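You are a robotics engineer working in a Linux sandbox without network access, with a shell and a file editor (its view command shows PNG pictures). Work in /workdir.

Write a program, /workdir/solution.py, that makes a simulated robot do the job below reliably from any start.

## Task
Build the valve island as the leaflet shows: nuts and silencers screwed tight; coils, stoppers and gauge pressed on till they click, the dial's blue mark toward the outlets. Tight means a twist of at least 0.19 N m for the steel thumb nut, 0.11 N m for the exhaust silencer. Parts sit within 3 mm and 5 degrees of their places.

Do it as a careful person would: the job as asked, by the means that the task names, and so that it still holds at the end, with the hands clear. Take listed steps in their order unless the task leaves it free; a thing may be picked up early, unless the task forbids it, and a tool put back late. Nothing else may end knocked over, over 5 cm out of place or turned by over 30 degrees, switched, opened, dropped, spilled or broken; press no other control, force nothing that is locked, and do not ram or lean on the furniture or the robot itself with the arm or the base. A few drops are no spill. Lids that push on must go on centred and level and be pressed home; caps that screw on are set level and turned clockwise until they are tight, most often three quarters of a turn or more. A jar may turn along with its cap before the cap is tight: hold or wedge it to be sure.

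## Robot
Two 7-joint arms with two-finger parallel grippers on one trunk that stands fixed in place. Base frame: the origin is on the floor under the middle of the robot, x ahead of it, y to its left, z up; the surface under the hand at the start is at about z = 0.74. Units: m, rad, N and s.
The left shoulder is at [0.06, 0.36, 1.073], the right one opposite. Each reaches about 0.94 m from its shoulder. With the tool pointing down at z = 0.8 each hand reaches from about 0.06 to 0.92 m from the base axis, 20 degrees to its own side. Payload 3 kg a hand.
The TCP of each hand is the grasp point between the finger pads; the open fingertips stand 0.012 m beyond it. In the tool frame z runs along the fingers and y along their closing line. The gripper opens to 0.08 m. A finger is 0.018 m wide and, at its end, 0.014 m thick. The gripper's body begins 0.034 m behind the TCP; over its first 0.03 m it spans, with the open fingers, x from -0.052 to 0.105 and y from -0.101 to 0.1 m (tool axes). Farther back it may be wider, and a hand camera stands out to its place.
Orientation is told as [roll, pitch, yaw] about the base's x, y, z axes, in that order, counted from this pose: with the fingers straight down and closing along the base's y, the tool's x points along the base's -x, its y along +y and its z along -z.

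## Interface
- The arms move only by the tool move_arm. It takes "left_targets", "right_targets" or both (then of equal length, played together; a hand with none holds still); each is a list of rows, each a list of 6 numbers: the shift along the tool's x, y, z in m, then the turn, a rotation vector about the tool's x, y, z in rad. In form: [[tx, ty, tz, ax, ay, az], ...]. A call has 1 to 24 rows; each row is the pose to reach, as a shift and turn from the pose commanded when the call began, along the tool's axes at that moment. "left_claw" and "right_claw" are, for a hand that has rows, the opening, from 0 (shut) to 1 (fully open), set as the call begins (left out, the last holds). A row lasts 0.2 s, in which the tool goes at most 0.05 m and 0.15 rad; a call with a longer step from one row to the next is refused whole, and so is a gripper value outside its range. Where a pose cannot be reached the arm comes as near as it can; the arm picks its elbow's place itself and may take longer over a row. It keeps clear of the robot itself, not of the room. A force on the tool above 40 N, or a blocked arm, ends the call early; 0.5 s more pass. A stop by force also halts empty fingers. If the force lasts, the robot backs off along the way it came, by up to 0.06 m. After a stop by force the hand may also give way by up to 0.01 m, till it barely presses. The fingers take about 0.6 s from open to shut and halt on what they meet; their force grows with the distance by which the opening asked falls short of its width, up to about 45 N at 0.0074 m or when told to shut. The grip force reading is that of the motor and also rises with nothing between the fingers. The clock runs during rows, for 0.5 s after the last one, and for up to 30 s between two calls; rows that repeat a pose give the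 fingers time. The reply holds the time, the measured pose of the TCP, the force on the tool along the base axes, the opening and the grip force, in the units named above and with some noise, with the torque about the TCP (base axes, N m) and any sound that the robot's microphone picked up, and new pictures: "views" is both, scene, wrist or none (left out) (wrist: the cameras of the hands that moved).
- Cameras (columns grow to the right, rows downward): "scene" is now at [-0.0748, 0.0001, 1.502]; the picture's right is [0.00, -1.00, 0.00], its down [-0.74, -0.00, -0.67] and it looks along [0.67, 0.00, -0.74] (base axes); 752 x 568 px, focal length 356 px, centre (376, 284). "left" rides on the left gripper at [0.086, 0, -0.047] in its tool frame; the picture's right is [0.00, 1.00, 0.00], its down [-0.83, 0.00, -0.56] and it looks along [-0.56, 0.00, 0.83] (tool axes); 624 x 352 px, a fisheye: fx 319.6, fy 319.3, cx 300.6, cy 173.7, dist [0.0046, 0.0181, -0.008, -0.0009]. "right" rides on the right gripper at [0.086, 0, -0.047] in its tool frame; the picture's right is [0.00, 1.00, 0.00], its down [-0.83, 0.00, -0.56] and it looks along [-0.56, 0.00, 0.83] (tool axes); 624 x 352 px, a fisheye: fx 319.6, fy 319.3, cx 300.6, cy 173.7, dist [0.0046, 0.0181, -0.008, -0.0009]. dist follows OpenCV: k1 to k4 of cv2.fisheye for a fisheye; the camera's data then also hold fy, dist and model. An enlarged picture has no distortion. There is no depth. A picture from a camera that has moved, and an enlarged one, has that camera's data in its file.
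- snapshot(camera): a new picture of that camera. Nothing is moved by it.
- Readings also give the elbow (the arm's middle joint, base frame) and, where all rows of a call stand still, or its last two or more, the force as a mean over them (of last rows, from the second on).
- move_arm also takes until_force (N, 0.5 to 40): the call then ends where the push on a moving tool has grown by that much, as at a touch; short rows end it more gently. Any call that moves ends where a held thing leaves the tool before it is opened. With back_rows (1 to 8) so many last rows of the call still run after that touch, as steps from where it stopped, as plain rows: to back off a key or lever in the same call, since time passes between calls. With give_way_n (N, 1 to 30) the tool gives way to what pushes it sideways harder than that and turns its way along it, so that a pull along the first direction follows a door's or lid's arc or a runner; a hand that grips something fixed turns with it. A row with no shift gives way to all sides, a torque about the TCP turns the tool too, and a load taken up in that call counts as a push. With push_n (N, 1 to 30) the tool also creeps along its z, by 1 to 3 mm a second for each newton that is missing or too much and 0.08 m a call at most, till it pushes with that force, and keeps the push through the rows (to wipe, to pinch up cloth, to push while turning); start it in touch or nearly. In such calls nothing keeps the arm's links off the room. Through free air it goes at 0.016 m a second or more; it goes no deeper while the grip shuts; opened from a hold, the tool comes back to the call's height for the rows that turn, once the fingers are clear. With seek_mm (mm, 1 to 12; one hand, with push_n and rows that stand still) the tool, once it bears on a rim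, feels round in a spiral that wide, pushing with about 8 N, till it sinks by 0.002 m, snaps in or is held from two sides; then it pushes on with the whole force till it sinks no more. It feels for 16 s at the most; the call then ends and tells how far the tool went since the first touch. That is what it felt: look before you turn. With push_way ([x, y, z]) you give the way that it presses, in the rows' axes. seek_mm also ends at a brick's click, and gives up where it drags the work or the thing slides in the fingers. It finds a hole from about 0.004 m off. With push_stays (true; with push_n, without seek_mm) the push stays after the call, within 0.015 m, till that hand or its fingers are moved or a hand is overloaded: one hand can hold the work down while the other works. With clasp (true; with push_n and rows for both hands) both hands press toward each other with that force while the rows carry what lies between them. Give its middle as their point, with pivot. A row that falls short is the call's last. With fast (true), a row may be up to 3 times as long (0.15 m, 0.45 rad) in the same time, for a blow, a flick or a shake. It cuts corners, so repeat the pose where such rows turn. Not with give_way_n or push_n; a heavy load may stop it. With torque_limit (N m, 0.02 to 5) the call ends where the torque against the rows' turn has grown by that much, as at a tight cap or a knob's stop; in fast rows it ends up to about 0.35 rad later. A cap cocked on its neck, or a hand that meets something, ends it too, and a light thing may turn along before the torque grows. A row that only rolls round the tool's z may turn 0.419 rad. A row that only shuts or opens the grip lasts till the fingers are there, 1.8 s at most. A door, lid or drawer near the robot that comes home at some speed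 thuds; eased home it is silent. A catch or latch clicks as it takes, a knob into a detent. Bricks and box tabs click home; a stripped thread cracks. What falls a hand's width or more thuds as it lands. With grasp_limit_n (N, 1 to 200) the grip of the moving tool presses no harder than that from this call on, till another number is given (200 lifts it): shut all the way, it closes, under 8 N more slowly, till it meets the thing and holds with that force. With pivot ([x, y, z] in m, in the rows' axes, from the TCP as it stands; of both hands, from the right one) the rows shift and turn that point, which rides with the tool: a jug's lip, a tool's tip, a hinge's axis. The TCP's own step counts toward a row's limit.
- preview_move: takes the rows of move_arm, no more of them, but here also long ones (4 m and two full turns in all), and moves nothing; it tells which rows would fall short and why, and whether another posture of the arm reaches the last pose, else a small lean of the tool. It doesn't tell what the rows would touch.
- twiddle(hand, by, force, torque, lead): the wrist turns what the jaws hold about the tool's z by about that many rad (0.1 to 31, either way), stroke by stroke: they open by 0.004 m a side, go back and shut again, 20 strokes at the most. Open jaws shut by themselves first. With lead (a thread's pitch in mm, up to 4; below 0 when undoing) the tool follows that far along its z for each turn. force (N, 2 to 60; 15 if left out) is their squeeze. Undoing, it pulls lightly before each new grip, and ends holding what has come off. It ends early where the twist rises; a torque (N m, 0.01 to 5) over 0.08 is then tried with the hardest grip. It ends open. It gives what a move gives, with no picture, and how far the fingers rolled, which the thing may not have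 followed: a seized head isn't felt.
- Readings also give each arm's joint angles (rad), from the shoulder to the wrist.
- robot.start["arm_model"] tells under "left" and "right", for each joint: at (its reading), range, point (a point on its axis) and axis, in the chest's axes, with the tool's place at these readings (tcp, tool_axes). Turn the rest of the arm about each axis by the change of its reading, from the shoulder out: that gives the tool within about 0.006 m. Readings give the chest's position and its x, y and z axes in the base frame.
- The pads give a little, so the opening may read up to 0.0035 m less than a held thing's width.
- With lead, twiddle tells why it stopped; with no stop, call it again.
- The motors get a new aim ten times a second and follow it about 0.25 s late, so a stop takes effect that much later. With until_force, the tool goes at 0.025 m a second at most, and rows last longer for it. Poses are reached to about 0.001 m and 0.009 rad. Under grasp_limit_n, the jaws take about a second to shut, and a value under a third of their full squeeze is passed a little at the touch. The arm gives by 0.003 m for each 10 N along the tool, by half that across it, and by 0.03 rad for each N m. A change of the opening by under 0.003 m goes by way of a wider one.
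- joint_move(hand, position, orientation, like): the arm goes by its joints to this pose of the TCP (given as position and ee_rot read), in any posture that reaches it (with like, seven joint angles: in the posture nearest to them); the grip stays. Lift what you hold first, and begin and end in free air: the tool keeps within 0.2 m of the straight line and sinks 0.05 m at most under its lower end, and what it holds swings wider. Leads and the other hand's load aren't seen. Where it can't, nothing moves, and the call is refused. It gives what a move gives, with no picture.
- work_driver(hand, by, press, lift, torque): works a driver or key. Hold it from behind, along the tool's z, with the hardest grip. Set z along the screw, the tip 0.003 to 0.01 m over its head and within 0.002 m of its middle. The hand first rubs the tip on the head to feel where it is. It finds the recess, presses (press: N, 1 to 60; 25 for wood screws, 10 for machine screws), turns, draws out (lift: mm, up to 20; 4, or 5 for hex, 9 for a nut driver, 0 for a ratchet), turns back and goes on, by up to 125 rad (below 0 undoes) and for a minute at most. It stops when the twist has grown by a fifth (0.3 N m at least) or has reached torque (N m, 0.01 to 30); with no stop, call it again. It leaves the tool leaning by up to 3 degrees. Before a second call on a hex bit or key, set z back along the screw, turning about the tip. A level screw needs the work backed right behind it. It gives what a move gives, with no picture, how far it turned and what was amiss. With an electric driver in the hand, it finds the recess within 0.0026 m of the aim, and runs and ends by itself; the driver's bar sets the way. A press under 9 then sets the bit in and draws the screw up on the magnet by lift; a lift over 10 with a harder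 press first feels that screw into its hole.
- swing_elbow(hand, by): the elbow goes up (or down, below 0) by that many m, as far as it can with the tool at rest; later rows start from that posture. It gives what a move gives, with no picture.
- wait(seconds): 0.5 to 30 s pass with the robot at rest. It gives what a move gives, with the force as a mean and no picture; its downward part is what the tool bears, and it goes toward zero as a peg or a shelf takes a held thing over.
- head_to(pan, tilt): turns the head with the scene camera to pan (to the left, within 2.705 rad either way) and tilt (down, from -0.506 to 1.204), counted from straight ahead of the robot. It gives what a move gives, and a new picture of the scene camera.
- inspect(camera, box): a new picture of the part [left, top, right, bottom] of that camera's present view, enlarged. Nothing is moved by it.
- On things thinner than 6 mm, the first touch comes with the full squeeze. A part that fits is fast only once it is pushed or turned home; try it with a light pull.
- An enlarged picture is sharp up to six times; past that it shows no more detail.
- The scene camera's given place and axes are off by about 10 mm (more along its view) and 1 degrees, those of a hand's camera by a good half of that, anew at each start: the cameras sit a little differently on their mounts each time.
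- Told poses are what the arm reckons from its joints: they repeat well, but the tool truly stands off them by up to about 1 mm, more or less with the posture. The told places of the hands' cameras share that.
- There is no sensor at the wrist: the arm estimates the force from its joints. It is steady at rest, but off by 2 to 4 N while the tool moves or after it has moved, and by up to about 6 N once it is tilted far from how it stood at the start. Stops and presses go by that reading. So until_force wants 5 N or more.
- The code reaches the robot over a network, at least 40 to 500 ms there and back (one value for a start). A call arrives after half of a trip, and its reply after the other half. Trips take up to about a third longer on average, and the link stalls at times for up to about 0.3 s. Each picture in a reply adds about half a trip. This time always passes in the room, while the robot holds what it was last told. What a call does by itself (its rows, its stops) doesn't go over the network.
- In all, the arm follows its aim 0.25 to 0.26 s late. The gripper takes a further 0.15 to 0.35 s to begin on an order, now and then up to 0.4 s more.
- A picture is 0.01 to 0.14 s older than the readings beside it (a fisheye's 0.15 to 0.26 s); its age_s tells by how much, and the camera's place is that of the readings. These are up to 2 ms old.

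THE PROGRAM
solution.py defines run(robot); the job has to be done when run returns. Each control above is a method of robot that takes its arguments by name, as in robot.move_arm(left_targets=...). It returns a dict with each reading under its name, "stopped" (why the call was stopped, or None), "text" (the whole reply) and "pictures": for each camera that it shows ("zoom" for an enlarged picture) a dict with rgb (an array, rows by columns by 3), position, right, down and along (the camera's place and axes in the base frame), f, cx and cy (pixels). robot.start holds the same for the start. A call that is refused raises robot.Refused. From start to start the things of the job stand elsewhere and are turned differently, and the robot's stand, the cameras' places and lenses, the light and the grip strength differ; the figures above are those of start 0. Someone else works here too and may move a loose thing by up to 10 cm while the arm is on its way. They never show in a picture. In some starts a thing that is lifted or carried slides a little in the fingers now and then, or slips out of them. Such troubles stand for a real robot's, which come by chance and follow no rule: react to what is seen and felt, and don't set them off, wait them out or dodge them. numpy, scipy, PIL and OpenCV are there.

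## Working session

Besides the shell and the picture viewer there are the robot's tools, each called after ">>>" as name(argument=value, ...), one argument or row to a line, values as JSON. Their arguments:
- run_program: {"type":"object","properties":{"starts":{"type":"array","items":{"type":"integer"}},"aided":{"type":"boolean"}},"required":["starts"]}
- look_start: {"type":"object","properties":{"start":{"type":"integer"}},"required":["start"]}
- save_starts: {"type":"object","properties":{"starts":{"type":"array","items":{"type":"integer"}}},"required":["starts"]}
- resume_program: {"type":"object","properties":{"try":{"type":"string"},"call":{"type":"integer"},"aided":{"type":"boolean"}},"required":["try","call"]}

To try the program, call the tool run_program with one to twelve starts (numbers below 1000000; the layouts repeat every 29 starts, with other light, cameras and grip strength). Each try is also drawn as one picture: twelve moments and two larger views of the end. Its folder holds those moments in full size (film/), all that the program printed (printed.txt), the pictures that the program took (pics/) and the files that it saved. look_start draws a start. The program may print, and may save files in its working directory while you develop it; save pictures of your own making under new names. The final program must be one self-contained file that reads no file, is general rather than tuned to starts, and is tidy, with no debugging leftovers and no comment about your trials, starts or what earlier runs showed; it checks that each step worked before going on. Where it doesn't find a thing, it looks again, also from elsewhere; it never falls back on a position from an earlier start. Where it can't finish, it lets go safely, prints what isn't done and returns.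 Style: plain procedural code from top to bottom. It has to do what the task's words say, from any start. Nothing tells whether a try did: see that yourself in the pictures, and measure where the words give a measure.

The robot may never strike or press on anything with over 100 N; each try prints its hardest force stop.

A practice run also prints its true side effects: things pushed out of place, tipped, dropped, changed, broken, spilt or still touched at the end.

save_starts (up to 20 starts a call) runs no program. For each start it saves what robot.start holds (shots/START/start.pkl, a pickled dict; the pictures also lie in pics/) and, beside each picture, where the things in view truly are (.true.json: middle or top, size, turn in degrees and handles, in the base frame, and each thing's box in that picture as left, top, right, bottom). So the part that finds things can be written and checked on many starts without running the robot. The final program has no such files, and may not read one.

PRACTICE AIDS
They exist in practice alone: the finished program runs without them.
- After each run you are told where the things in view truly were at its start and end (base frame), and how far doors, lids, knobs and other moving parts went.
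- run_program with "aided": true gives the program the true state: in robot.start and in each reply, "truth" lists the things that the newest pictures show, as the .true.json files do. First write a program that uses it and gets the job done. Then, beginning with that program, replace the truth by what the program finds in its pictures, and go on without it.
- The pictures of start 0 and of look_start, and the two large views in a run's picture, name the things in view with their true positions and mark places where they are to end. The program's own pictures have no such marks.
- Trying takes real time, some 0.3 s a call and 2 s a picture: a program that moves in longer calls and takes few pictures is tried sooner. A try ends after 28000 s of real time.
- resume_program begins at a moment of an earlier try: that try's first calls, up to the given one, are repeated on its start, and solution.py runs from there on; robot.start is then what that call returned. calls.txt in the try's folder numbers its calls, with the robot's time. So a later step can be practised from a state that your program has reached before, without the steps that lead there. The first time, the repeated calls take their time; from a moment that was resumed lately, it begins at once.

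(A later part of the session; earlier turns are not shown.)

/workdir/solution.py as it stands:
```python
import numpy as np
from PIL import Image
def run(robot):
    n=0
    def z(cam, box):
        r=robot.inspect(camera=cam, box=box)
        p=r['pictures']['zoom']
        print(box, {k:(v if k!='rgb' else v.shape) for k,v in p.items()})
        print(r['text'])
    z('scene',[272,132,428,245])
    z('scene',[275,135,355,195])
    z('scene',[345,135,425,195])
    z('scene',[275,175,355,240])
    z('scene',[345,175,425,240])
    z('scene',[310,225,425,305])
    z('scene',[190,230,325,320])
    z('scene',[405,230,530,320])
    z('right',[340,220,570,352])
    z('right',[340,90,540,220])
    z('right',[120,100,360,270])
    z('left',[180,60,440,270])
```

View /workdir/runs/003_start0/pics/005_zoom.png

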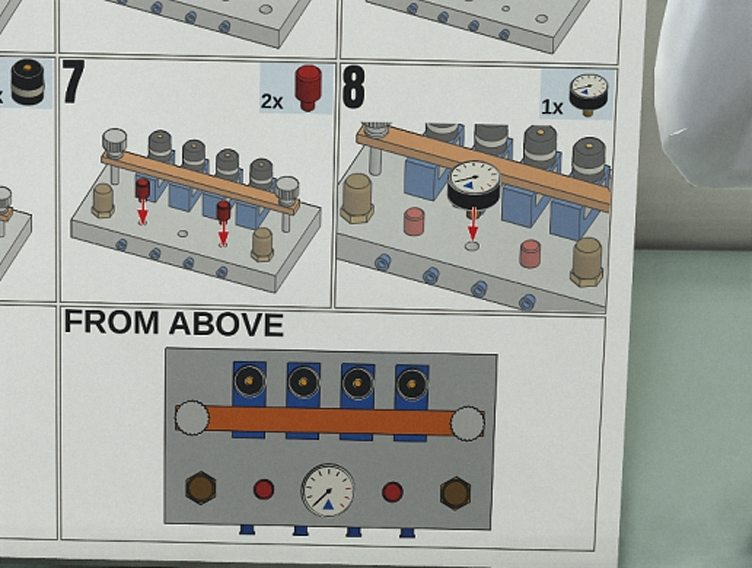

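View /workdir/runs/003_start0/pics/002_zoom.png

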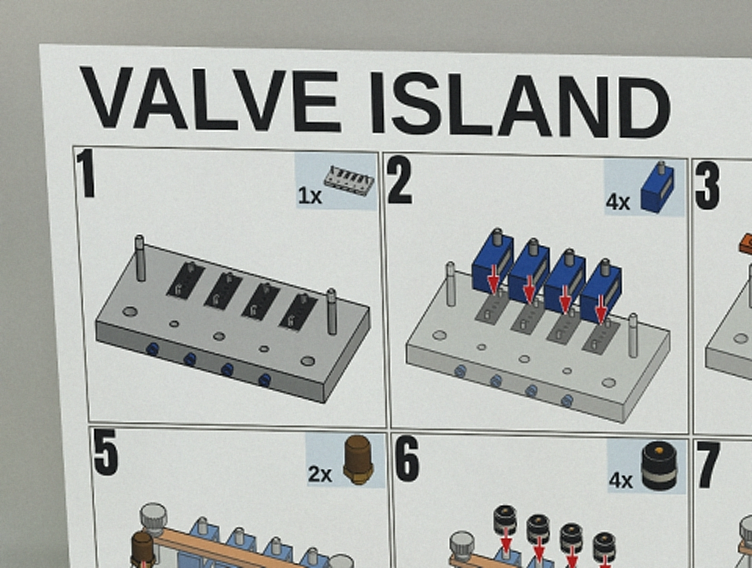

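```bash
cd /workdir; mkdir -p v; python3 - <<'EOF'
import pickle, numpy as np, cv2
def proj(p,P):
    d=P-p['position']; z=d@p['along']
    return p['cx']+p['f']*(d@p['right'])/z, p['cy']+p['f']*(d@p['down'])/z
for g in range(5):
    ims=[]
    for s in range(g*4,g*4+4):
        d=pickle.load(open(f'shots/{s}/start.pkl','rb'))
        p=d['pictures']['scene']
        u,v=proj(p,np.array([0.68,0.08,0.76]))
        M=np.array([[2,0,400-2*u],[0,2,220-2*v]])
        im=cv2.warpAffine(p['rgb'],M,(800,440),flags=cv2.INTER_CUBIC)
        cv2.putText(im,str(s),(5,25),0,1,(255,0,0),2)
        ims.append(im)
        print(s,p['position'],p['f'],d['chest position'],d['head pan, tilt'],d['left_position'],d['right_position'], d['pictures']['left']['f'],d['pictures']['left']['cx'])
    cv2.imwrite(f'v/ov{g}.png',np.vstack([np.hstack(ims[:2]),np.hstack(ims[2:])])[...,::-1])
EOF
```

```text
0 [-7.480e-02  1.000e-04  1.502e+00] 355.6 [0.0, 0.0001, 1.073] [0.0, 0.834] [0.504, 0.3616, 1.0719] [0.5588, -0.1789, 1.0724] 319.6 300.6
1 [-0.0734  0.0089  1.5047] 287.5 [0.0, -0.0, 1.0731] [0.098, 0.803] [0.5564, 0.2073, 1.0088] [0.6065, -0.1755, 1.0891] 319.6 300.6
2 [-7.1700e-02  4.0000e-04  1.5069e+00] 301.6 [0.0001, -0.0001, 1.073] [0.005, 0.78] [0.6196, 0.1661, 1.0843] [0.6073, -0.2938, 1.0721] 319.6 300.6
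3 [-0.0786  0.0201  1.5   ] 312.2 [-0.0, 0.0, 1.073] [0.23, 0.857] [0.5823, 0.2993, 1.0291] [0.6011, -0.1471, 0.9997] 319.6 300.6
4 [-0.0756  0.0116  1.502 ] 329.5 [0.0002, -0.0, 1.073] [0.131, 0.834] [0.4681, 0.2899, 1.0301] [0.577, -0.1932, 1.0189] 319.6 300.6
5 [-0.0781  0.0092  1.4981] 339.8 [-0.0, -0.0, 1.0731] [0.106, 0.878] [0.5338, 0.3291, 1.0458] [0.4079, -0.0517, 1.0579] 319.6 300.6
6 [-0.0754  0.0035  1.5013] 365.8 [0.0, -0.0002, 1.073] [0.04, 0.841] [0.55, 0.1248, 1.0314] [0.4971, -0.2326, 1.0701] 319.6 300.6
7 [-0.0774 -0.004   1.4986] 379.8 [-0.0001, -0.0001, 1.0729] [-0.045, 0.873] [0.5953, 0.2478, 1.0899] [0.4911, -0.2044, 1.027] 319.6 300.6
8 [-0.0765 -0.0066  1.4999] 303.5 [0.0, -0.0001, 1.0729] [-0.075, 0.857] [0.4867, 0.1957, 0.9872] [0.5516, -0.3693, 1.059] 319.6 300.6
9 [-0.0775  0.024   1.5028] 288.7 [0.0, -0.0, 1.073] [0.271, 0.824] [0.5255, 0.3836, 0.9918] [0.5722, -0.1803, 1.0123] 319.6 300.6
10 [-0.0726 -0.0037  1.5056] 323.9 [-0.0, -0.0, 1.0729] [-0.04, 0.794] [0.6562, 0.2357, 1.0788] [0.5611, -0.26, 1.012] 319.6 300.6
11 [-0.0735  0.0045  1.5042] 357.3 [0.0001, 0.0002, 1.0731] [0.049, 0.81] [0.5195, 0.2314, 1.0946] [0.4814, -0.2496, 1.0945] 319.6 300.6
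12 [-0.0718  0.0123  1.508 ] 321.5 [-0.0, 0.0, 1.0728] [0.133, 0.766] [0.5284, 0.2892, 1.047] [0.6651, -0.1072, 1.064] 319.6 300.6
13 [-0.0749  0.0122  1.5031] 316.3 [0.0, 0.0, 1.0731] [0.136, 0.822] [0.4813, 0.2483, 1.0714] [0.5074, -0.1244, 1.01] 319.6 300.6
14 [-7.6400e-02  5.0000e-04  1.4998e+00] 347.5 [0.0002, -0.0, 1.073] [0.005, 0.859] [0.5995, 0.1816, 1.0277] [0.5676, -0.2283, 1.0131] 319.6 300.6
15 [-0.0773  0.0048  1.4988] 305.3 [0.0001, -0.0, 1.073] [0.056, 0.871] [0.5971, 0.2503, 1.0227] [0.5983, -0.2288, 0.9969] 319.6 300.6
16 [-0.0743  0.0033  1.5029] 298.5 [-0.0001, 0.0001, 1.073] [0.038, 0.824] [0.5541, 0.1758, 1.0863] [0.6351, -0.2269, 0.986] 319.6 300.6
17 [-0.0729 -0.0042  1.5052] 377.6 [0.0001, 0.0, 1.0731] [-0.047, 0.798] [0.545, 0.3007, 1.0939] [0.5799, -0.1141, 1.0571] 319.6 300.6
18 [-0.0752  0.0184  1.5044] 303.1 [-0.0, -0.0, 1.0732] [0.206, 0.808] [0.5271, 0.2878, 0.9892] [0.5813, -0.1781, 1.0698] 319.6 300.6
19 [-7.4000e-02 -4.0000e-04  1.5033e+00] 310.7 [-0.0, -0.0002, 1.073] [-0.003, 0.819] [0.4203, 0.5754, 1.0701] [0.5654, -0.3404, 1.0076] 319.6 300.6
```

View /workdir/v/ov0.png

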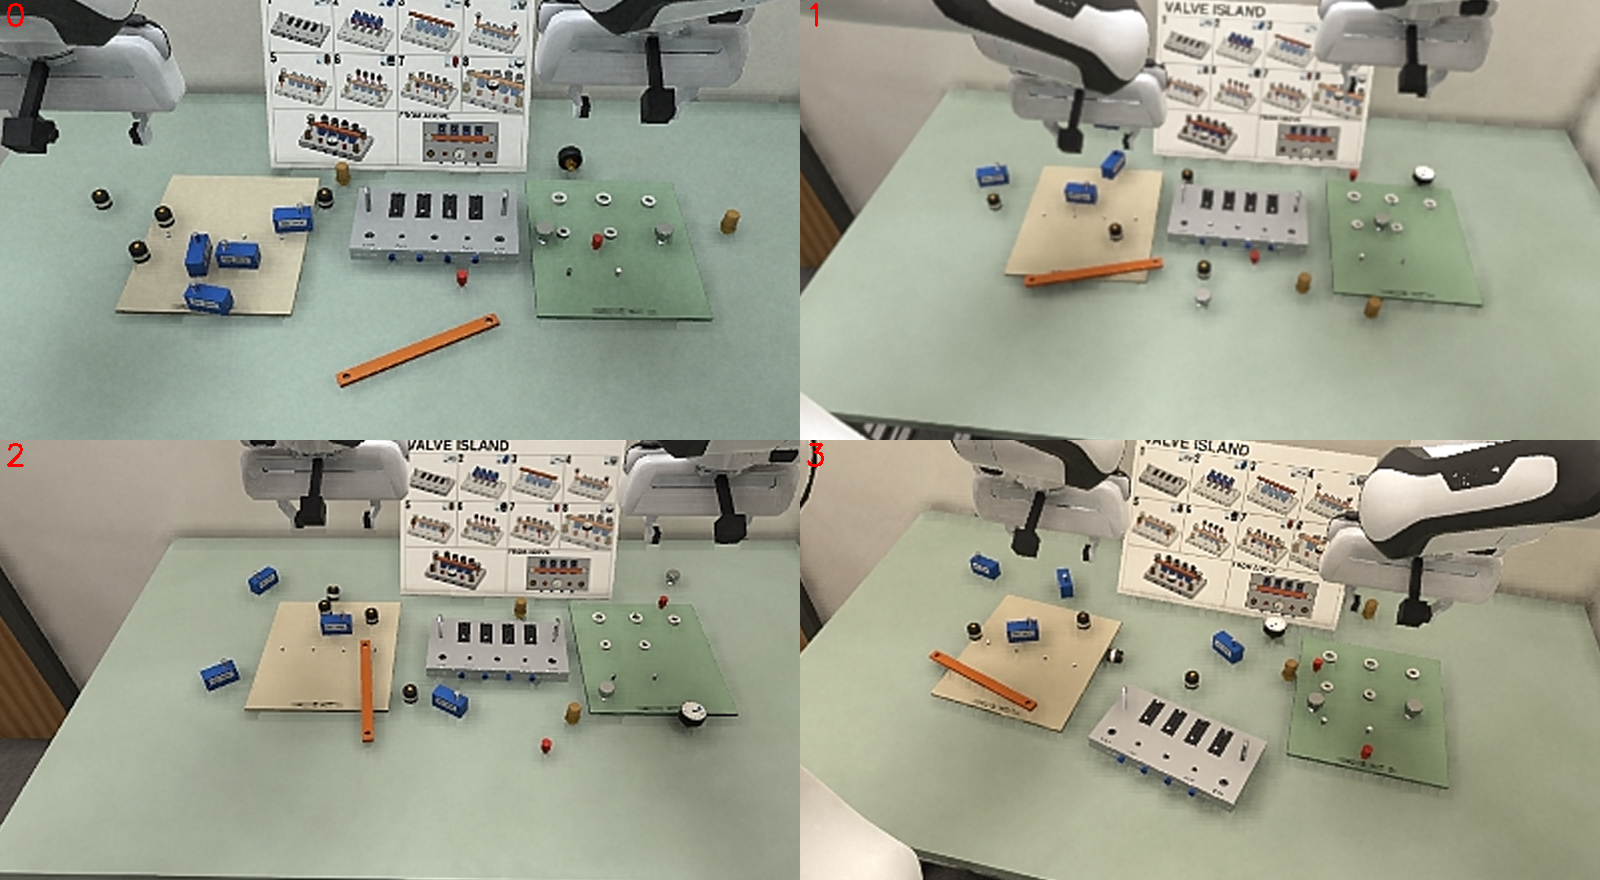

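View /workdir/v/ov1.png

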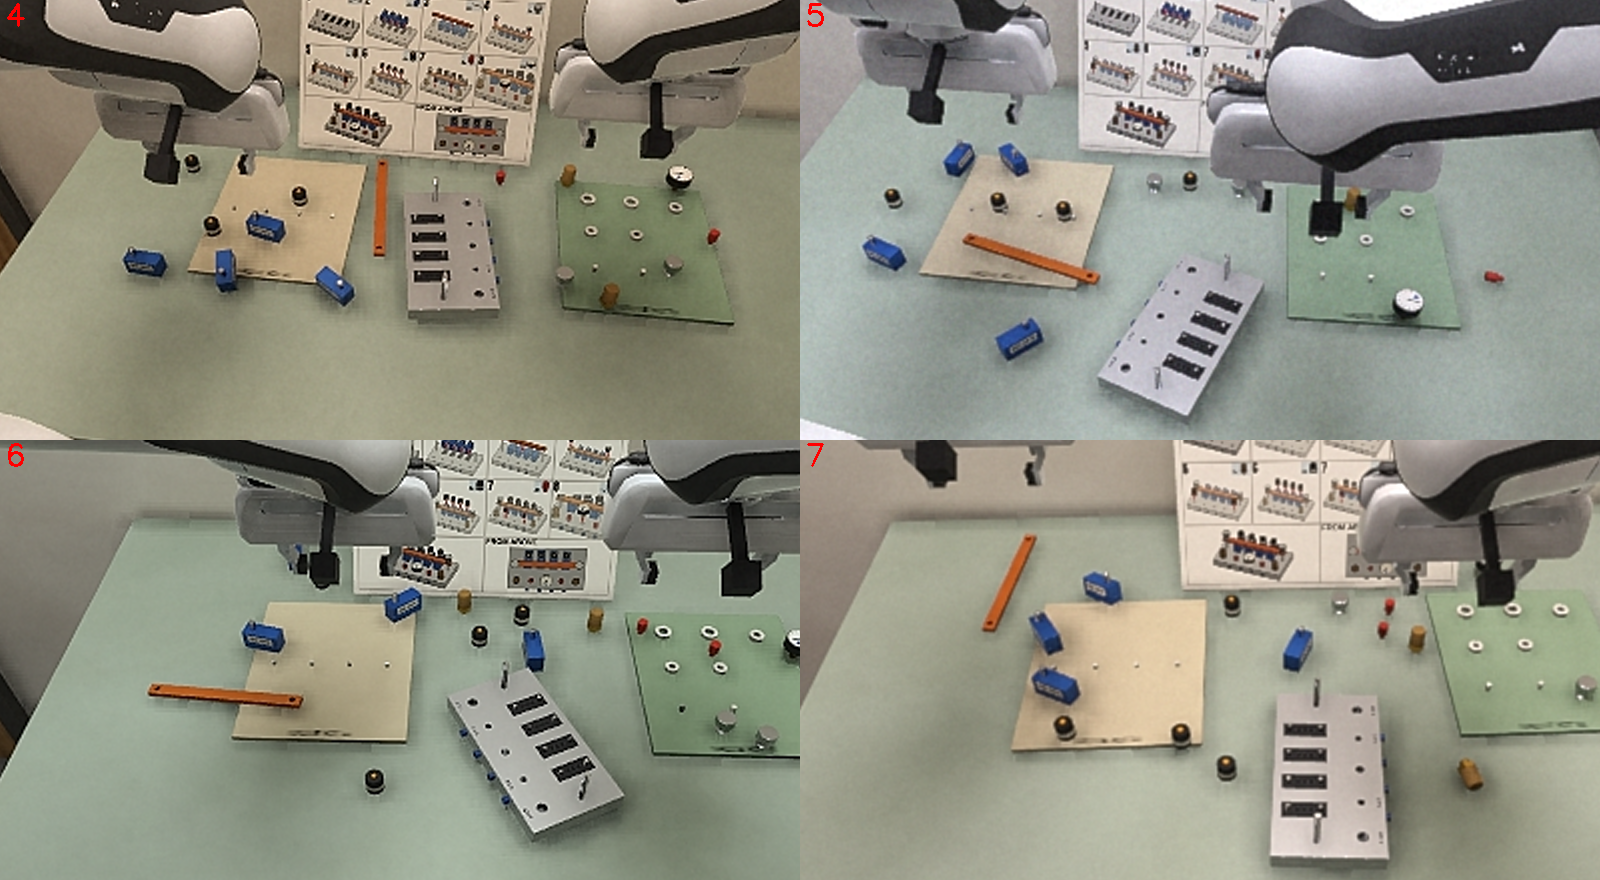

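View /workdir/v/ov2.png

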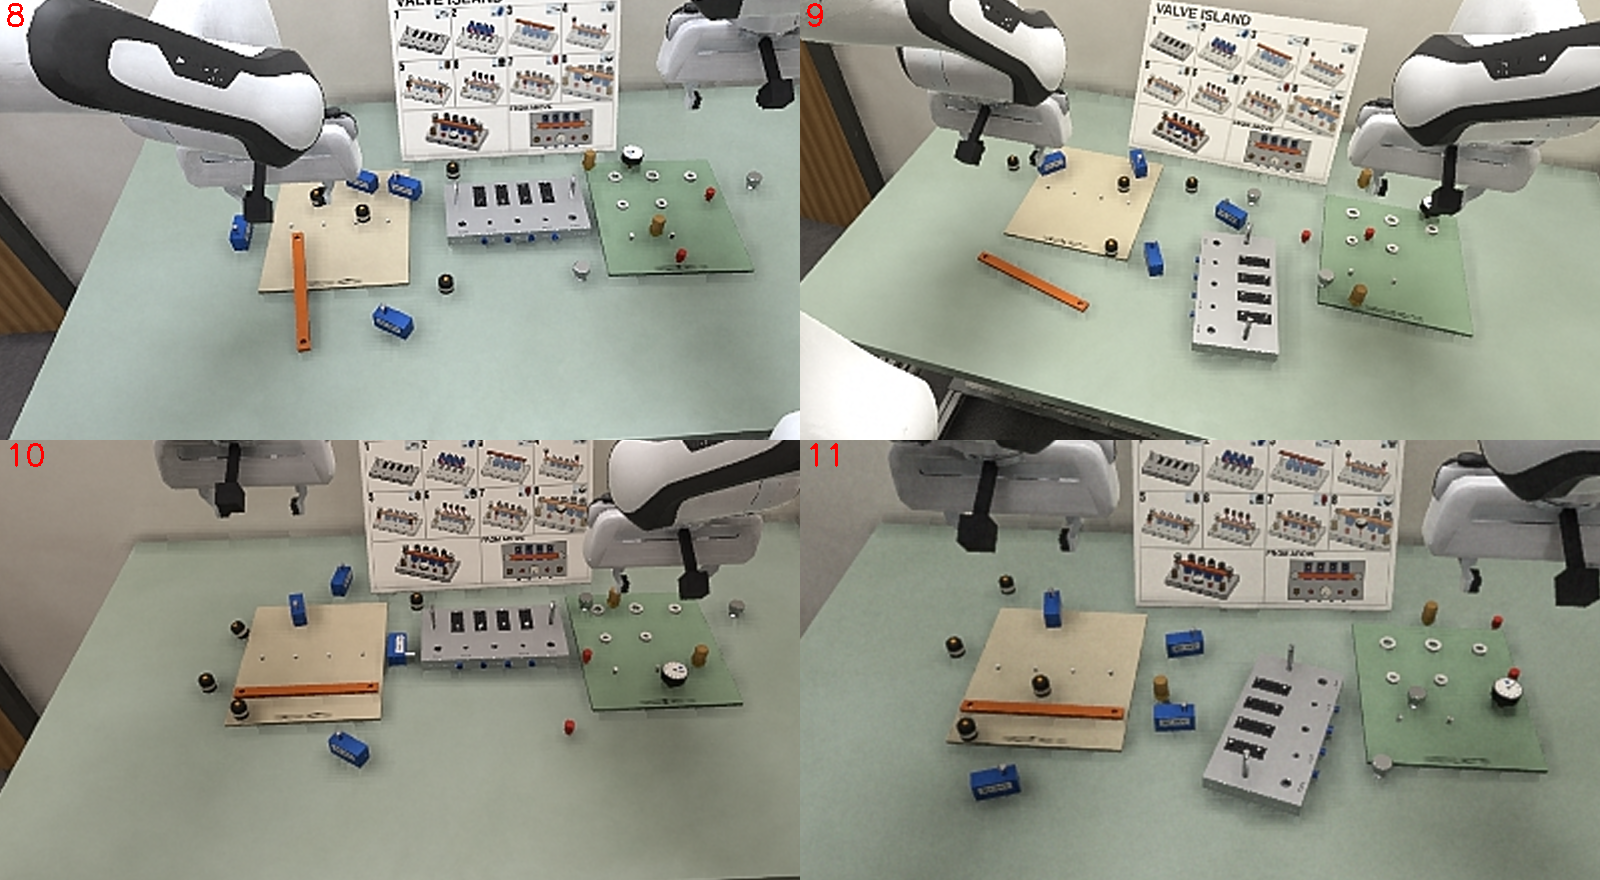

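View /workdir/v/ov3.png

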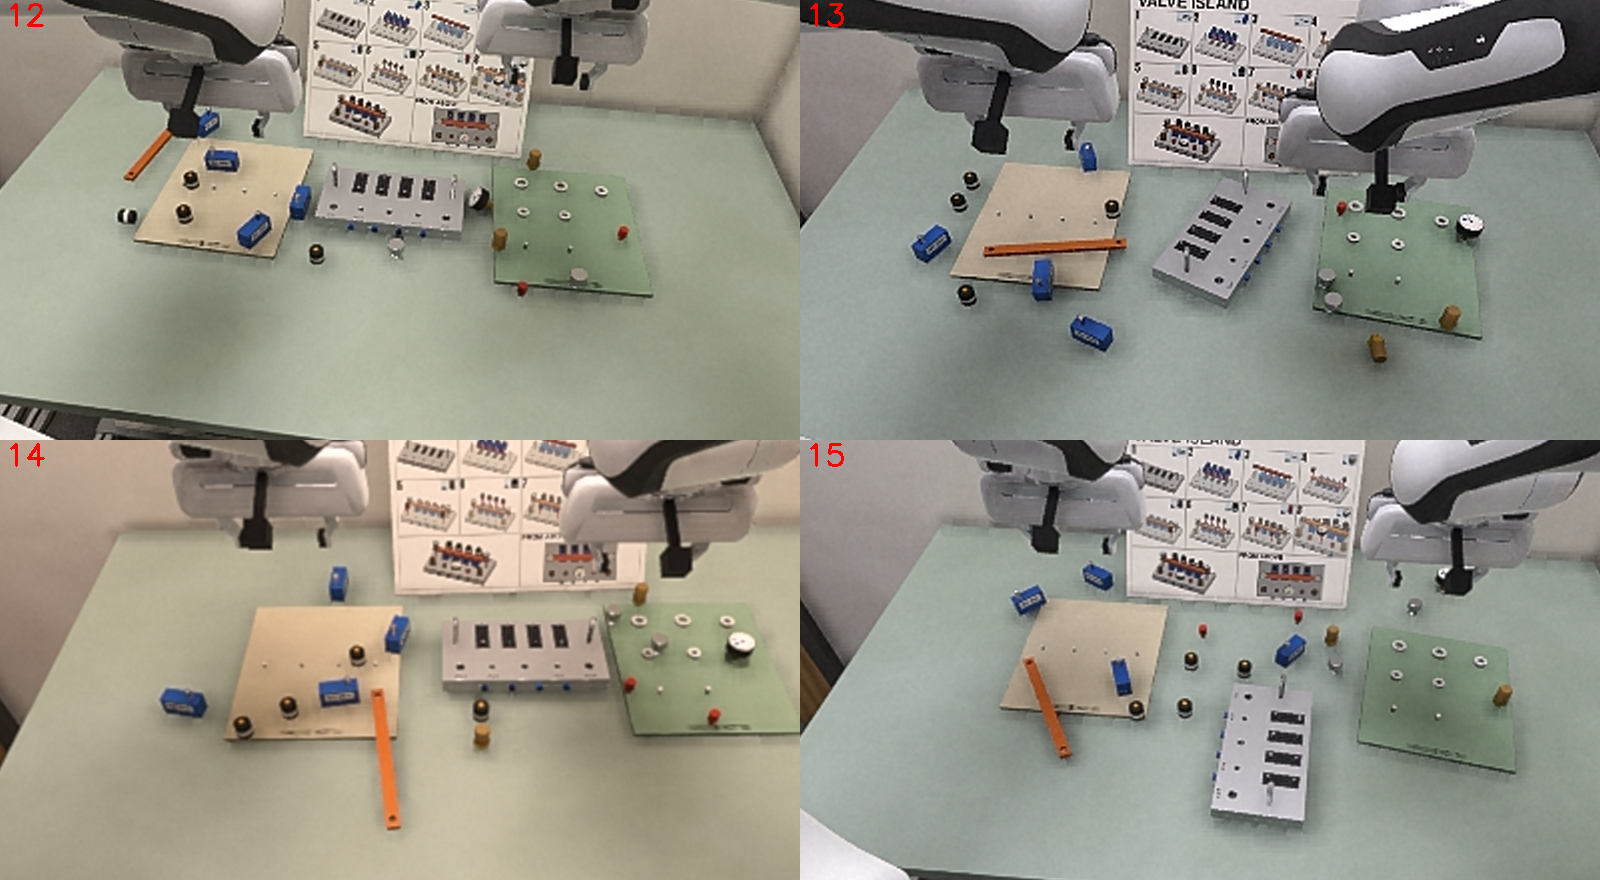

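View /workdir/v/ov4.png

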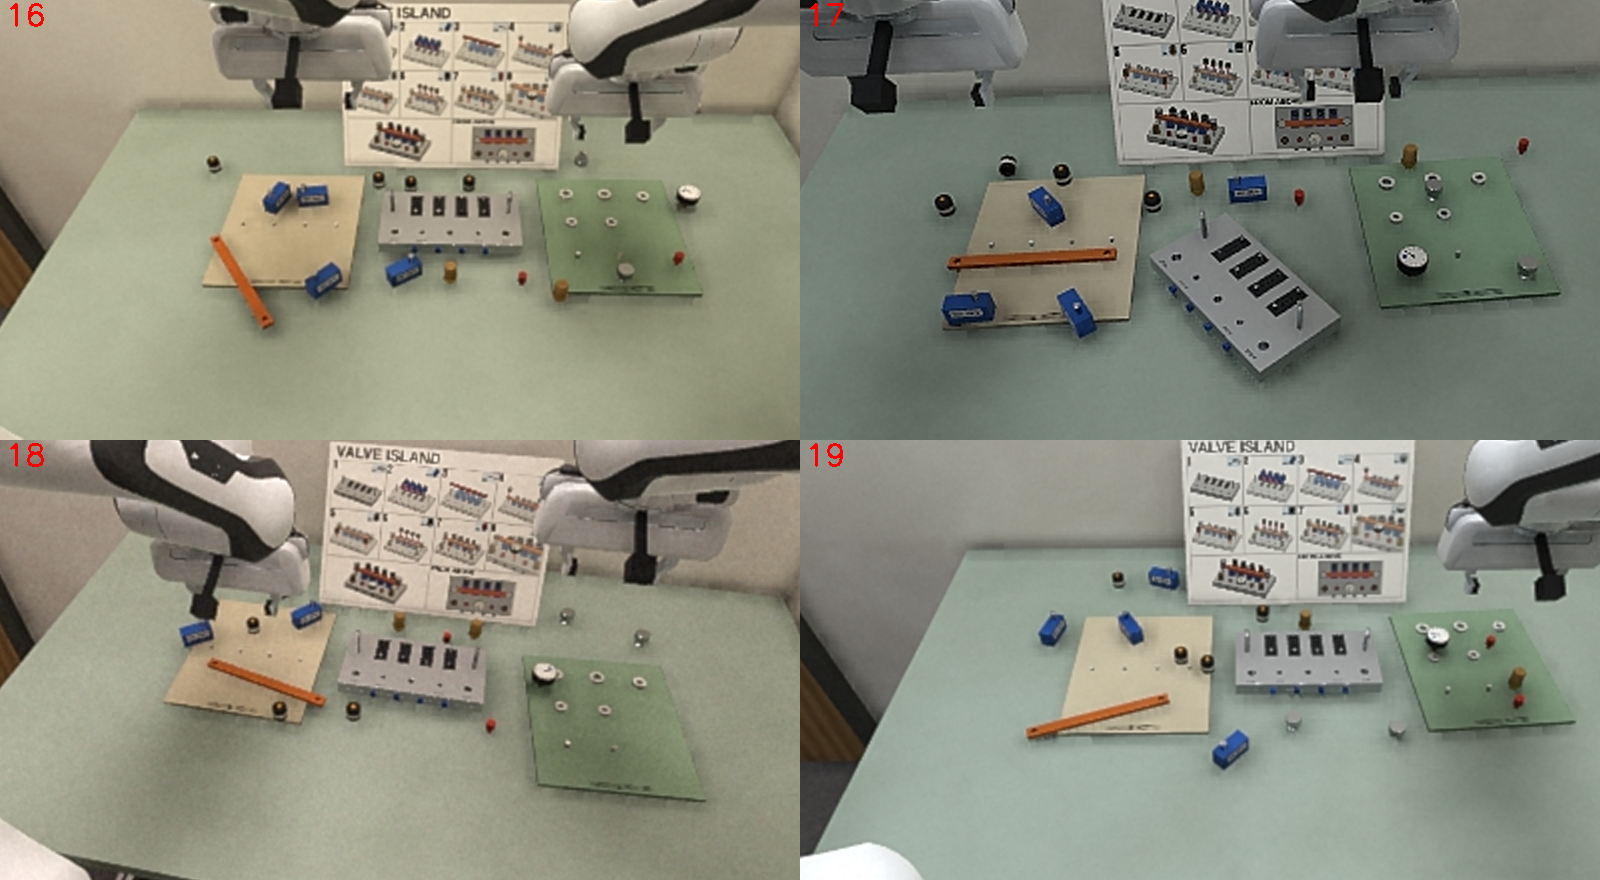

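```bash
cd /workdir; pip list 2>/dev/null; which gcc g++ cc clang; lscpu | grep -E "Model name|Flags" | cut -c1-900; df -h /workdir /tmp
```

```text
Filesystem      Size  Used Avail Use% Mounted on
/dev/vda        252G  1.5G   80G   2% /
/dev/vda        252G  1.5G   80G   2% /which: no gcc in (/usr/local/sbin:/usr/local/bin:/usr/sbin:/usr/bin:/sbin:/bin)
which: no g++ in (/usr/local/sbin:/usr/local/bin:/usr/sbin:/usr/bin:/sbin:/bin)
which: no cc in (/usr/local/sbin:/usr/local/bin:/usr/sbin:/usr/bin:/sbin:/bin)
which: no clang in (/usr/local/sbin:/usr/local/bin:/usr/sbin:/usr/bin:/sbin:/bin)
bash: lscpu: command not found
```

View /workdir/runs/003_start0/pics/009_zoom.png

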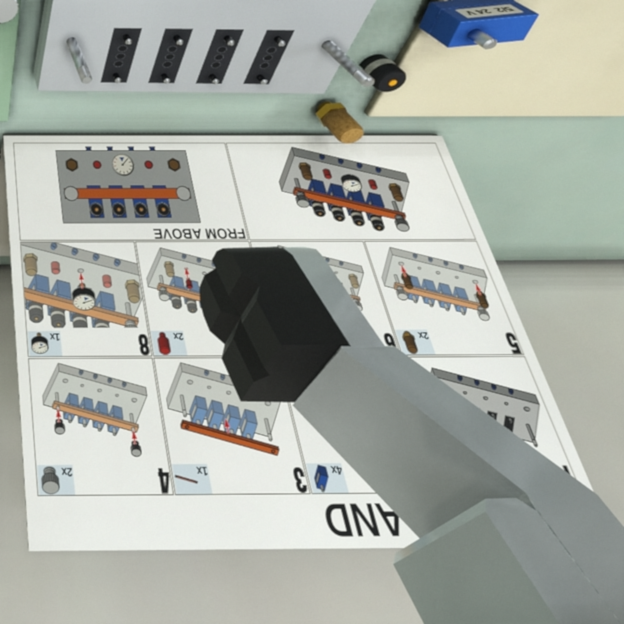

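```bash
cd /workdir; cat > base0.py <<'EOF'
import numpy as np, cv2, time, pickle, os
from scipy.spatial.transform import Rotation as Rot
np.set_printoptions(precision=4,suppress=True,linewidth=160)
R0=np.diag([-1.,1,-1])
S={}
def rv(v): return Rot.from_rotvec(v).as_matrix()
def Rz(a): return rv([0,0,a])
def Ry(a): return rv([0,a,0])
def Rx(a): return rv([a,0,0])
def note(r):
    for k,v in r.items():
        if k!='pictures': S[k]=v
    return r
def pose(h):
    return np.array(S[h+'_position']), Rot.from_euler('xyz',S[h+'_ee_rot']).as_matrix()@R0
def rows_to(h,p,R,step=0.045,turn=0.14):
    p0,Q=pose(h)
    d=Q.T@(np.array(p)-p0); w=Rot.from_matrix(Q.T@R).as_rotvec()
    n=int(max(1,np.ceil(np.linalg.norm(d)/step),np.ceil(np.linalg.norm(w)/turn)))
    return [list(map(float,np.r_[d,w]*(i+1)/n)) for i in range(n)]
def go(robot,h,p,R,step=0.045,claw=None,**kw):
    while True:
        rows=rows_to(h,p,R,step)
        a={h+'_targets':rows[:24]}
        if claw is not None: a[h+'_claw']=claw
        t=time.time()
        r=note(robot.move_arm(**a,**kw))
        q,Q=pose(h)
        print('go',h,len(rows),'err',(q-p)*1000,np.degrees(Rot.from_matrix(Q@R.T).as_rotvec()),r['stopped'],'clock',r['clock'],'real %.1f'%(time.time()-t))
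        if len(rows)<=24 or r['stopped']: return r
CAM=np.array([0.086,0,-0.047]); ALONG=np.array([-0.5615,0,0.8275])
def viewpose(P,yaw,dist,pitch=0.):
    R=Rz(yaw)@Ry(pitch)@R0
    return np.array(P)-R@(CAM+ALONG*dist),R
PICS=[]
def zoom(robot,cam,box,tag=''):
    t=time.time()
    r=robot.inspect(camera=cam,box=[int(round(b)) for b in box])
    p=r['pictures']['zoom']; p['tag']=tag; p['cam']=cam; p['state']={k:v for k,v in S.items() if k not in('arm_model','text')}
    PICS.append(p); print('zoom',len(PICS)-1,tag,p['f'],p['cx'],p['cy'],'real %.1f'%(time.time()-t), [k for k in r])
    return p
def wz(robot,h,half,tag='',c=(300,174)):
    return zoom(robot,h,[c[0]-half,c[1]-half,c[0]+half,c[1]+half],tag)
def save(): pickle.dump(PICS,open('pics.pkl','wb'))
EOF
cat base0.py > solution.py; cat >> solution.py <<'EOF'
def run(robot):
    note(robot.start)
    print(os.getcwd(), os.cpu_count(), os.uname())
    M=np.array([0.694,0.027,0.764])
    h='right'
    for yaw,dist,pitch in [(0,.25,0),(0.0,.25,0.5),(1.2,.25,0.0),(1.5,.25,0.3),(-0.8,.25,0.2)]:
        p,R=viewpose(M,yaw,dist,pitch)
        p[2]=max(p[2],0.86)
        r=go(robot,h,p,R)
        wz(robot,h,170,'manifold')
    print(r['text'])
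    t=time.time(); r=robot.snapshot(camera='right'); print(time.time()-t, r.keys(), r['text'])
    go(robot,h,[0.55,-0.25,0.95],R0)
    for name,P in [('nut',[0.679,-0.311,0.76]),('stopper',[0.658,-0.21,0.761]),('sil',[0.705,-0.416,0.76])]:
        for yaw,dist,pitch in [(0,.17,-0.15)]:
            p,R=viewpose(P,yaw,dist,pitch)
            r=go(robot,h,p,R)
            wz(robot,h,55,name)
    r=robot.preview_move(right_targets=[[-0.4,0,0,0,0,0]]); print(r)
    save()
EOF
```

```text
(no output)
```

>>> run_program(
  starts=[0],
)

```text
start 0: the program ran to its end; ended at 26 s after 19 calls; force stops 0; side effects: none; picture: runs/004_start0/film.png
truly, at the start (base frame, m): valve manifold middle [0.694, 0.027, 0.778], turned -91.0 degrees; solenoid valve middle [0.62, 0.306, 0.771], turned -1.0 degrees; solenoid valve middle [0.54, 0.329, 0.771], turned -11.0 degrees; solenoid valve middle [0.62, 0.362, 0.771], turned -85.0 degrees; solenoid valve middle [0.695, 0.24, 0.771], turned -173.0 degrees; clamp bar middle [0.477, 0.042, 0.744], turned 117.0 degrees; valve coil middle [0.754, 0.201, 0.752], turned 121.0 degrees; valve coil middle [0.743, 0.546, 0.752], turned 166.0 degrees; valve coil middle [0.699, 0.435, 0.76], turned -98.0 degrees; valve coil middle [0.627, 0.45, 0.76], turned 40.0 degrees; steel thumb nut middle [0.676, -0.134, 0.76], turned -58.0 degrees; exhaust silencer middle [0.801, 0.178, 0.76], turned 7.0 degrees; blanking stopper middle [0.658, -0.21, 0.761], turned 6.0 degrees; steel thumb nut middle [0.679, -0.311, 0.76], turned -171.0 degrees; exhaust silencer middle [0.705, -0.416, 0.76], turned 15.0 degrees; blanking stopper middle [0.591, -0.013, 0.753], turned 7.0 degrees
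truly, at the end (base frame, m): valve manifold middle [0.694, 0.027, 0.778], turned -91.0 degrees; solenoid valve middle [0.62, 0.306, 0.771], turned -1.0 degrees; solenoid valve middle [0.54, 0.329, 0.771], turned -11.0 degrees; solenoid valve middle [0.62, 0.362, 0.771], turned -85.0 degrees; solenoid valve middle [0.695, 0.24, 0.771], turned -173.0 degrees; clamp bar middle [0.477, 0.042, 0.744], turned 117.0 degrees; valve coil middle [0.754, 0.201, 0.752], turned 121.0 degrees; valve coil middle [0.743, 0.546, 0.752], turned 166.0 degrees; valve coil middle [0.699, 0.435, 0.76], turned -98.0 degrees; valve coil middle [0.627, 0.45, 0.76], turned 40.0 degrees; steel thumb nut middle [0.676, -0.134, 0.76], turned -58.0 degrees; exhaust silencer middle [0.801, 0.178, 0.76], turned 7.0 degrees; blanking stopper middle [0.658, -0.21, 0.761], turned 6.0 degrees; steel thumb nut middle [0.679, -0.311, 0.76], turned -171.0 degrees; exhaust silencer middle [0.705, -0.416, 0.76], turned 15.0 degrees; blanking stopper middle [0.591, -0.013, 0.753], turned 7.0 degrees
ock 7.2 real 2.1
zoom 2 manifold 475.4 313.1 311.2 real 2.1 ['stopped', 'text', '1.49 times; it has an f, cx and cy of its own', 'pictures']
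go right 3 err [ 0.6325 -1.1116 -0.0033] [0.1866 0.2066 0.1045] None clock 9.2 real 1.1
zoom 3 manifold 475.4 313.1 311.2 real 1.6 ['stopped', 'text', '1.49 times; it has an f, cx and cy of its own', 'pictures']
go right 17 err [-0.8007  0.8561 -0.9908] [-0.2091 -0.2786 -0.6988] None clock 13.8 real 3.7
zoom 4 manifold 475.4 313.1 311.2 real 2.0 ['stopped', 'text', '1.49 times; it has an f, cx and cy of its own', 'pictures']
clock: 13.8
left_position: [0.5043, 0.3614, 1.0717]
left_ee_rot: [0.0, 0.0, 0.0]
left_contact_force: [-1.2, -0.2, 0.3]
left_torque: [0.0, -0.07, 0.05]
left_width: 0.0799
left_grasp_force: 0.0
left_joint angles: [0.012, -0.309, -0.014, 2.403, -0.003, 1.047, 0.002]
left_elbow: [0.043, 0.3611, 1.399]
right_position: [0.6782, 0.0433, 0.9305]
right_ee_rot: [0.001, 0.194, -0.812]
right_contact_force: [-1.5, -0.7, -0.9]
right_torque: [0.18, -0.26, -0.25]
right_width: 0.0799
right_grasp_force: 0.1
right_joint angles: [0.464, 0.773, 0.103, 1.279, 0.129, 1.136, 1.295]
right_elbow: [0.306, -0.227, 1.242]
right joints allow a turn about the tool's z of: [0.873, -5.236]
chest position: [0.0, 0.0001, 1.073]
chest axes: [[1.0, 0.0, 0.0], [0.0, 1.0, 0.0], [0.0, 0.0, 1.0]]
head pan, tilt: [0.0, 0.834]
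1.4978296756744385 dict_keys(['stopped', 'text', 'taken', 'pictures']) taken
go right 8 err [ 3.1 -0.1 -0.2] [0.1706 0.2873 0.5152] None clock 18.0 real 2.7
go right 4 err [ 0.1474 -0.8    -0.1102] [ 0.0567 -0.1146  0.0659] None clock 20.4 real 1.5
zoom 5 nut 1777.0 315.4 310.3 real 1.8 ['stopped', 'text', '5.56 times; it has an f, cx and cy of its own', 'pictures']
go right 3 err [ 0.0474 -1.1     0.0898] [ 0.1133 -0.1719  0.0173] None clock 23.1 real 1.8
zoom 6 stopper 1777.0 315.4 310.3 real 1.5 ['stopped', 'text', '5.56 times; it has an f, cx and cy of its own', 'pictures']
go right 5 err [ 0.0474 -0.7     1.1898] [0.1133 0.0001 0.1317] None clock 25.4 real 1.7
zoom 7 sil 1777.0 315.4 310.3 real 1.4 ['stopped', 'text', '5.56 times; it has an f, cx and cy of its own', 'pictures']
{'stopped': None, 'text': 'right hand would fall short: row 1 (row 1: the arm is stretched; short by 0.184 m and 0.0 rad; no clear posture reaches the last pose from here)', 'right hand would fall short': 'row 1 (row 1: the arm is stretched; short by 0.184 m and 0.0 rad; no clear posture reaches the last pose from here)', 'pictures': {}}
```

```bash
cd /workdir; ls runs; cat runs/004*/printed.txt; ls runs/004*
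```

```text
002_start1
003_start0
004_start0
/workdir/runs/004_start0 2 posix.uname_result(sysname='Linux', nodename='vm', release='7.3.0-fc-v793', version='#1 SMP PREEMPT_DYNAMIC Tue Jan  1 00:00:00 UTC 1980', machine='x86_64')
go right 6 err [-0.025  0.     0.625] [-0.2865  0.2292  0.0006] None clock 1.9 real 1.1
zoom 0 manifold 475.4 313.1 311.2 real 1.8 ['stopped', 'text', '1.49 times; it has an f, cx and cy of its own', 'pictures']
go right 4 err [-27.9296  -0.9     -1.7723] [  0.3779 -10.0263  -0.0467] None clock 4.0 real 1.5
zoom 1 manifold 475.4 313.1 311.2 real 1.6 ['stopped', 'text', '1.49 times; it has an f, cx and cy of its own', 'pictures']
go right 9 err [-0.7968  0.7796  0.025 ] [-0.3085 -0.0033  0.1149] None clock 7.2 real 2.1
zoom 2 manifold 475.4 313.1 311.2 real 2.1 ['stopped', 'text', '1.49 times; it has an f, cx and cy of its own', 'pictures']
go right 3 err [ 0.6325 -1.1116 -0.0033] [0.1866 0.2066 0.1045] None clock 9.2 real 1.1
zoom 3 manifold 475.4 313.1 311.2 real 1.6 ['stopped', 'text', '1.49 times; it has an f, cx and cy of its own', 'pictures']
go right 17 err [-0.8007  0.8561 -0.9908] [-0.2091 -0.2786 -0.6988] None clock 13.8 real 3.7
zoom 4 manifold 475.4 313.1 311.2 real 2.0 ['stopped', 'text', '1.49 times; it has an f, cx and cy of its own', 'pictures']
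clock: 13.8
left_position: [0.5043, 0.3614, 1.0717]
left_ee_rot: [0.0, 0.0, 0.0]
left_contact_force: [-1.2, -0.2, 0.3]
left_torque: [0.0, -0.07, 0.05]
left_width: 0.0799
left_grasp_force: 0.0
left_joint angles: [0.012, -0.309, -0.014, 2.403, -0.003, 1.047, 0.002]
left_elbow: [0.043, 0.3611, 1.399]
right_position: [0.6782, 0.0433, 0.9305]
right_ee_rot: [0.001, 0.194, -0.812]
right_contact_force: [-1.5, -0.7, -0.9]
right_torque: [0.18, -0.26, -0.25]
right_width: 0.0799
right_grasp_force: 0.1
right_joint angles: [0.464, 0.773, 0.103, 1.279, 0.129, 1.136, 1.295]
right_elbow: [0.306, -0.227, 1.242]
right joints allow a turn about the tool's z of: [0.873, -5.236]
chest position: [0.0, 0.0001, 1.073]
chest axes: [[1.0, 0.0, 0.0], [0.0, 1.0, 0.0], [0.0, 0.0, 1.0]]
head pan, tilt: [0.0, 0.834]
1.4978296756744385 dict_keys(['stopped', 'text', 'taken', 'pictures']) taken
go right 8 err [ 3.1 -0.1 -0.2] [0.1706 0.2873 0.5152] None clock 18.0 real 2.7
go right 4 err [ 0.1474 -0.8    -0.1102] [ 0.0567 -0.1146  0.0659] None clock 20.4 real 1.5
zoom 5 nut 1777.0 315.4 310.3 real 1.8 ['stopped', 'text', '5.56 times; it has an f, cx and cy of its own', 'pictures']
go right 3 err [ 0.0474 -1.1     0.0898] [ 0.1133 -0.1719  0.0173] None clock 23.1 real 1.8
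zoom 6 stopper 1777.0 315.4 310.3 real 1.5 ['stopped', 'text', '5.56 times; it has an f, cx and cy of its own', 'pictures']
go right 5 err [ 0.0474 -0.7     1.1898] [0.1133 0.0001 0.1317] None clock 25.4 real 1.7
zoom 7 sil 1777.0 315.4 310.3 real 1.4 ['stopped', 'text', '5.56 times; it has an f, cx and cy of its own', 'pictures']
{'stopped': None, 'text': 'right hand would fall short: row 1 (row 1: the arm is stretched; short by 0.184 m and 0.0 rad; no clear posture reaches the last pose from here)', 'right hand would fall short': 'row 1 (row 1: the arm is stretched; short by 0.184 m and 0.0 rad; no clear posture reaches the last pose from here)', 'pictures': {}}
calls.txt
film
film.png
pics
pics.pkl
printed.txt
solution.py
```

```bash
cd /workdir; cat > mont.py <<'EOF'
import sys,pickle,cv2,numpy as np
def mont(ims,out,cols=3,size=520,labels=None):
    T=[]
    for i,im in enumerate(ims):
        s=size/max(im.shape[:2]); a=cv2.resize(im,None,fx=s,fy=s,interpolation=cv2.INTER_AREA if s<1 else cv2.INTER_CUBIC)
        t=np.zeros((size,size,3),np.uint8); t[:a.shape[0],:a.shape[1]]=a[:size,:size]
        cv2.putText(t,str(labels[i] if labels else i),(3,14),0,0.5,(255,0,255),1)
        T.append(t)
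    while len(T)%cols: T.append(np.zeros_like(T[0]))
    cv2.imwrite(out,np.vstack([np.hstack(T[i:i+cols]) for i in range(0,len(T),cols)])[...,::-1])
if __name__=='__main__':
    import glob
    run=glob.glob(f'/workdir/runs/{sys.argv[1]}*')[0]
    P=pickle.load(open(run+'/pics.pkl','rb'))
    idx=eval(sys.argv[2]) if len(sys.argv)>2 else range(len(P))
    cols=int(sys.argv[3]) if len(sys.argv)>3 else 3
    size=int(sys.argv[4]) if len(sys.argv)>4 else 520
    mont([P[i]['rgb'] for i in idx],'/workdir/v/m.png',cols,size,[f"{i} {P[i].get('tag','')}" for i in idx])
EOF
python3 mont.py 004 "[0,2,3,5,6,7]" 3 520
```

```text
(no output)
```

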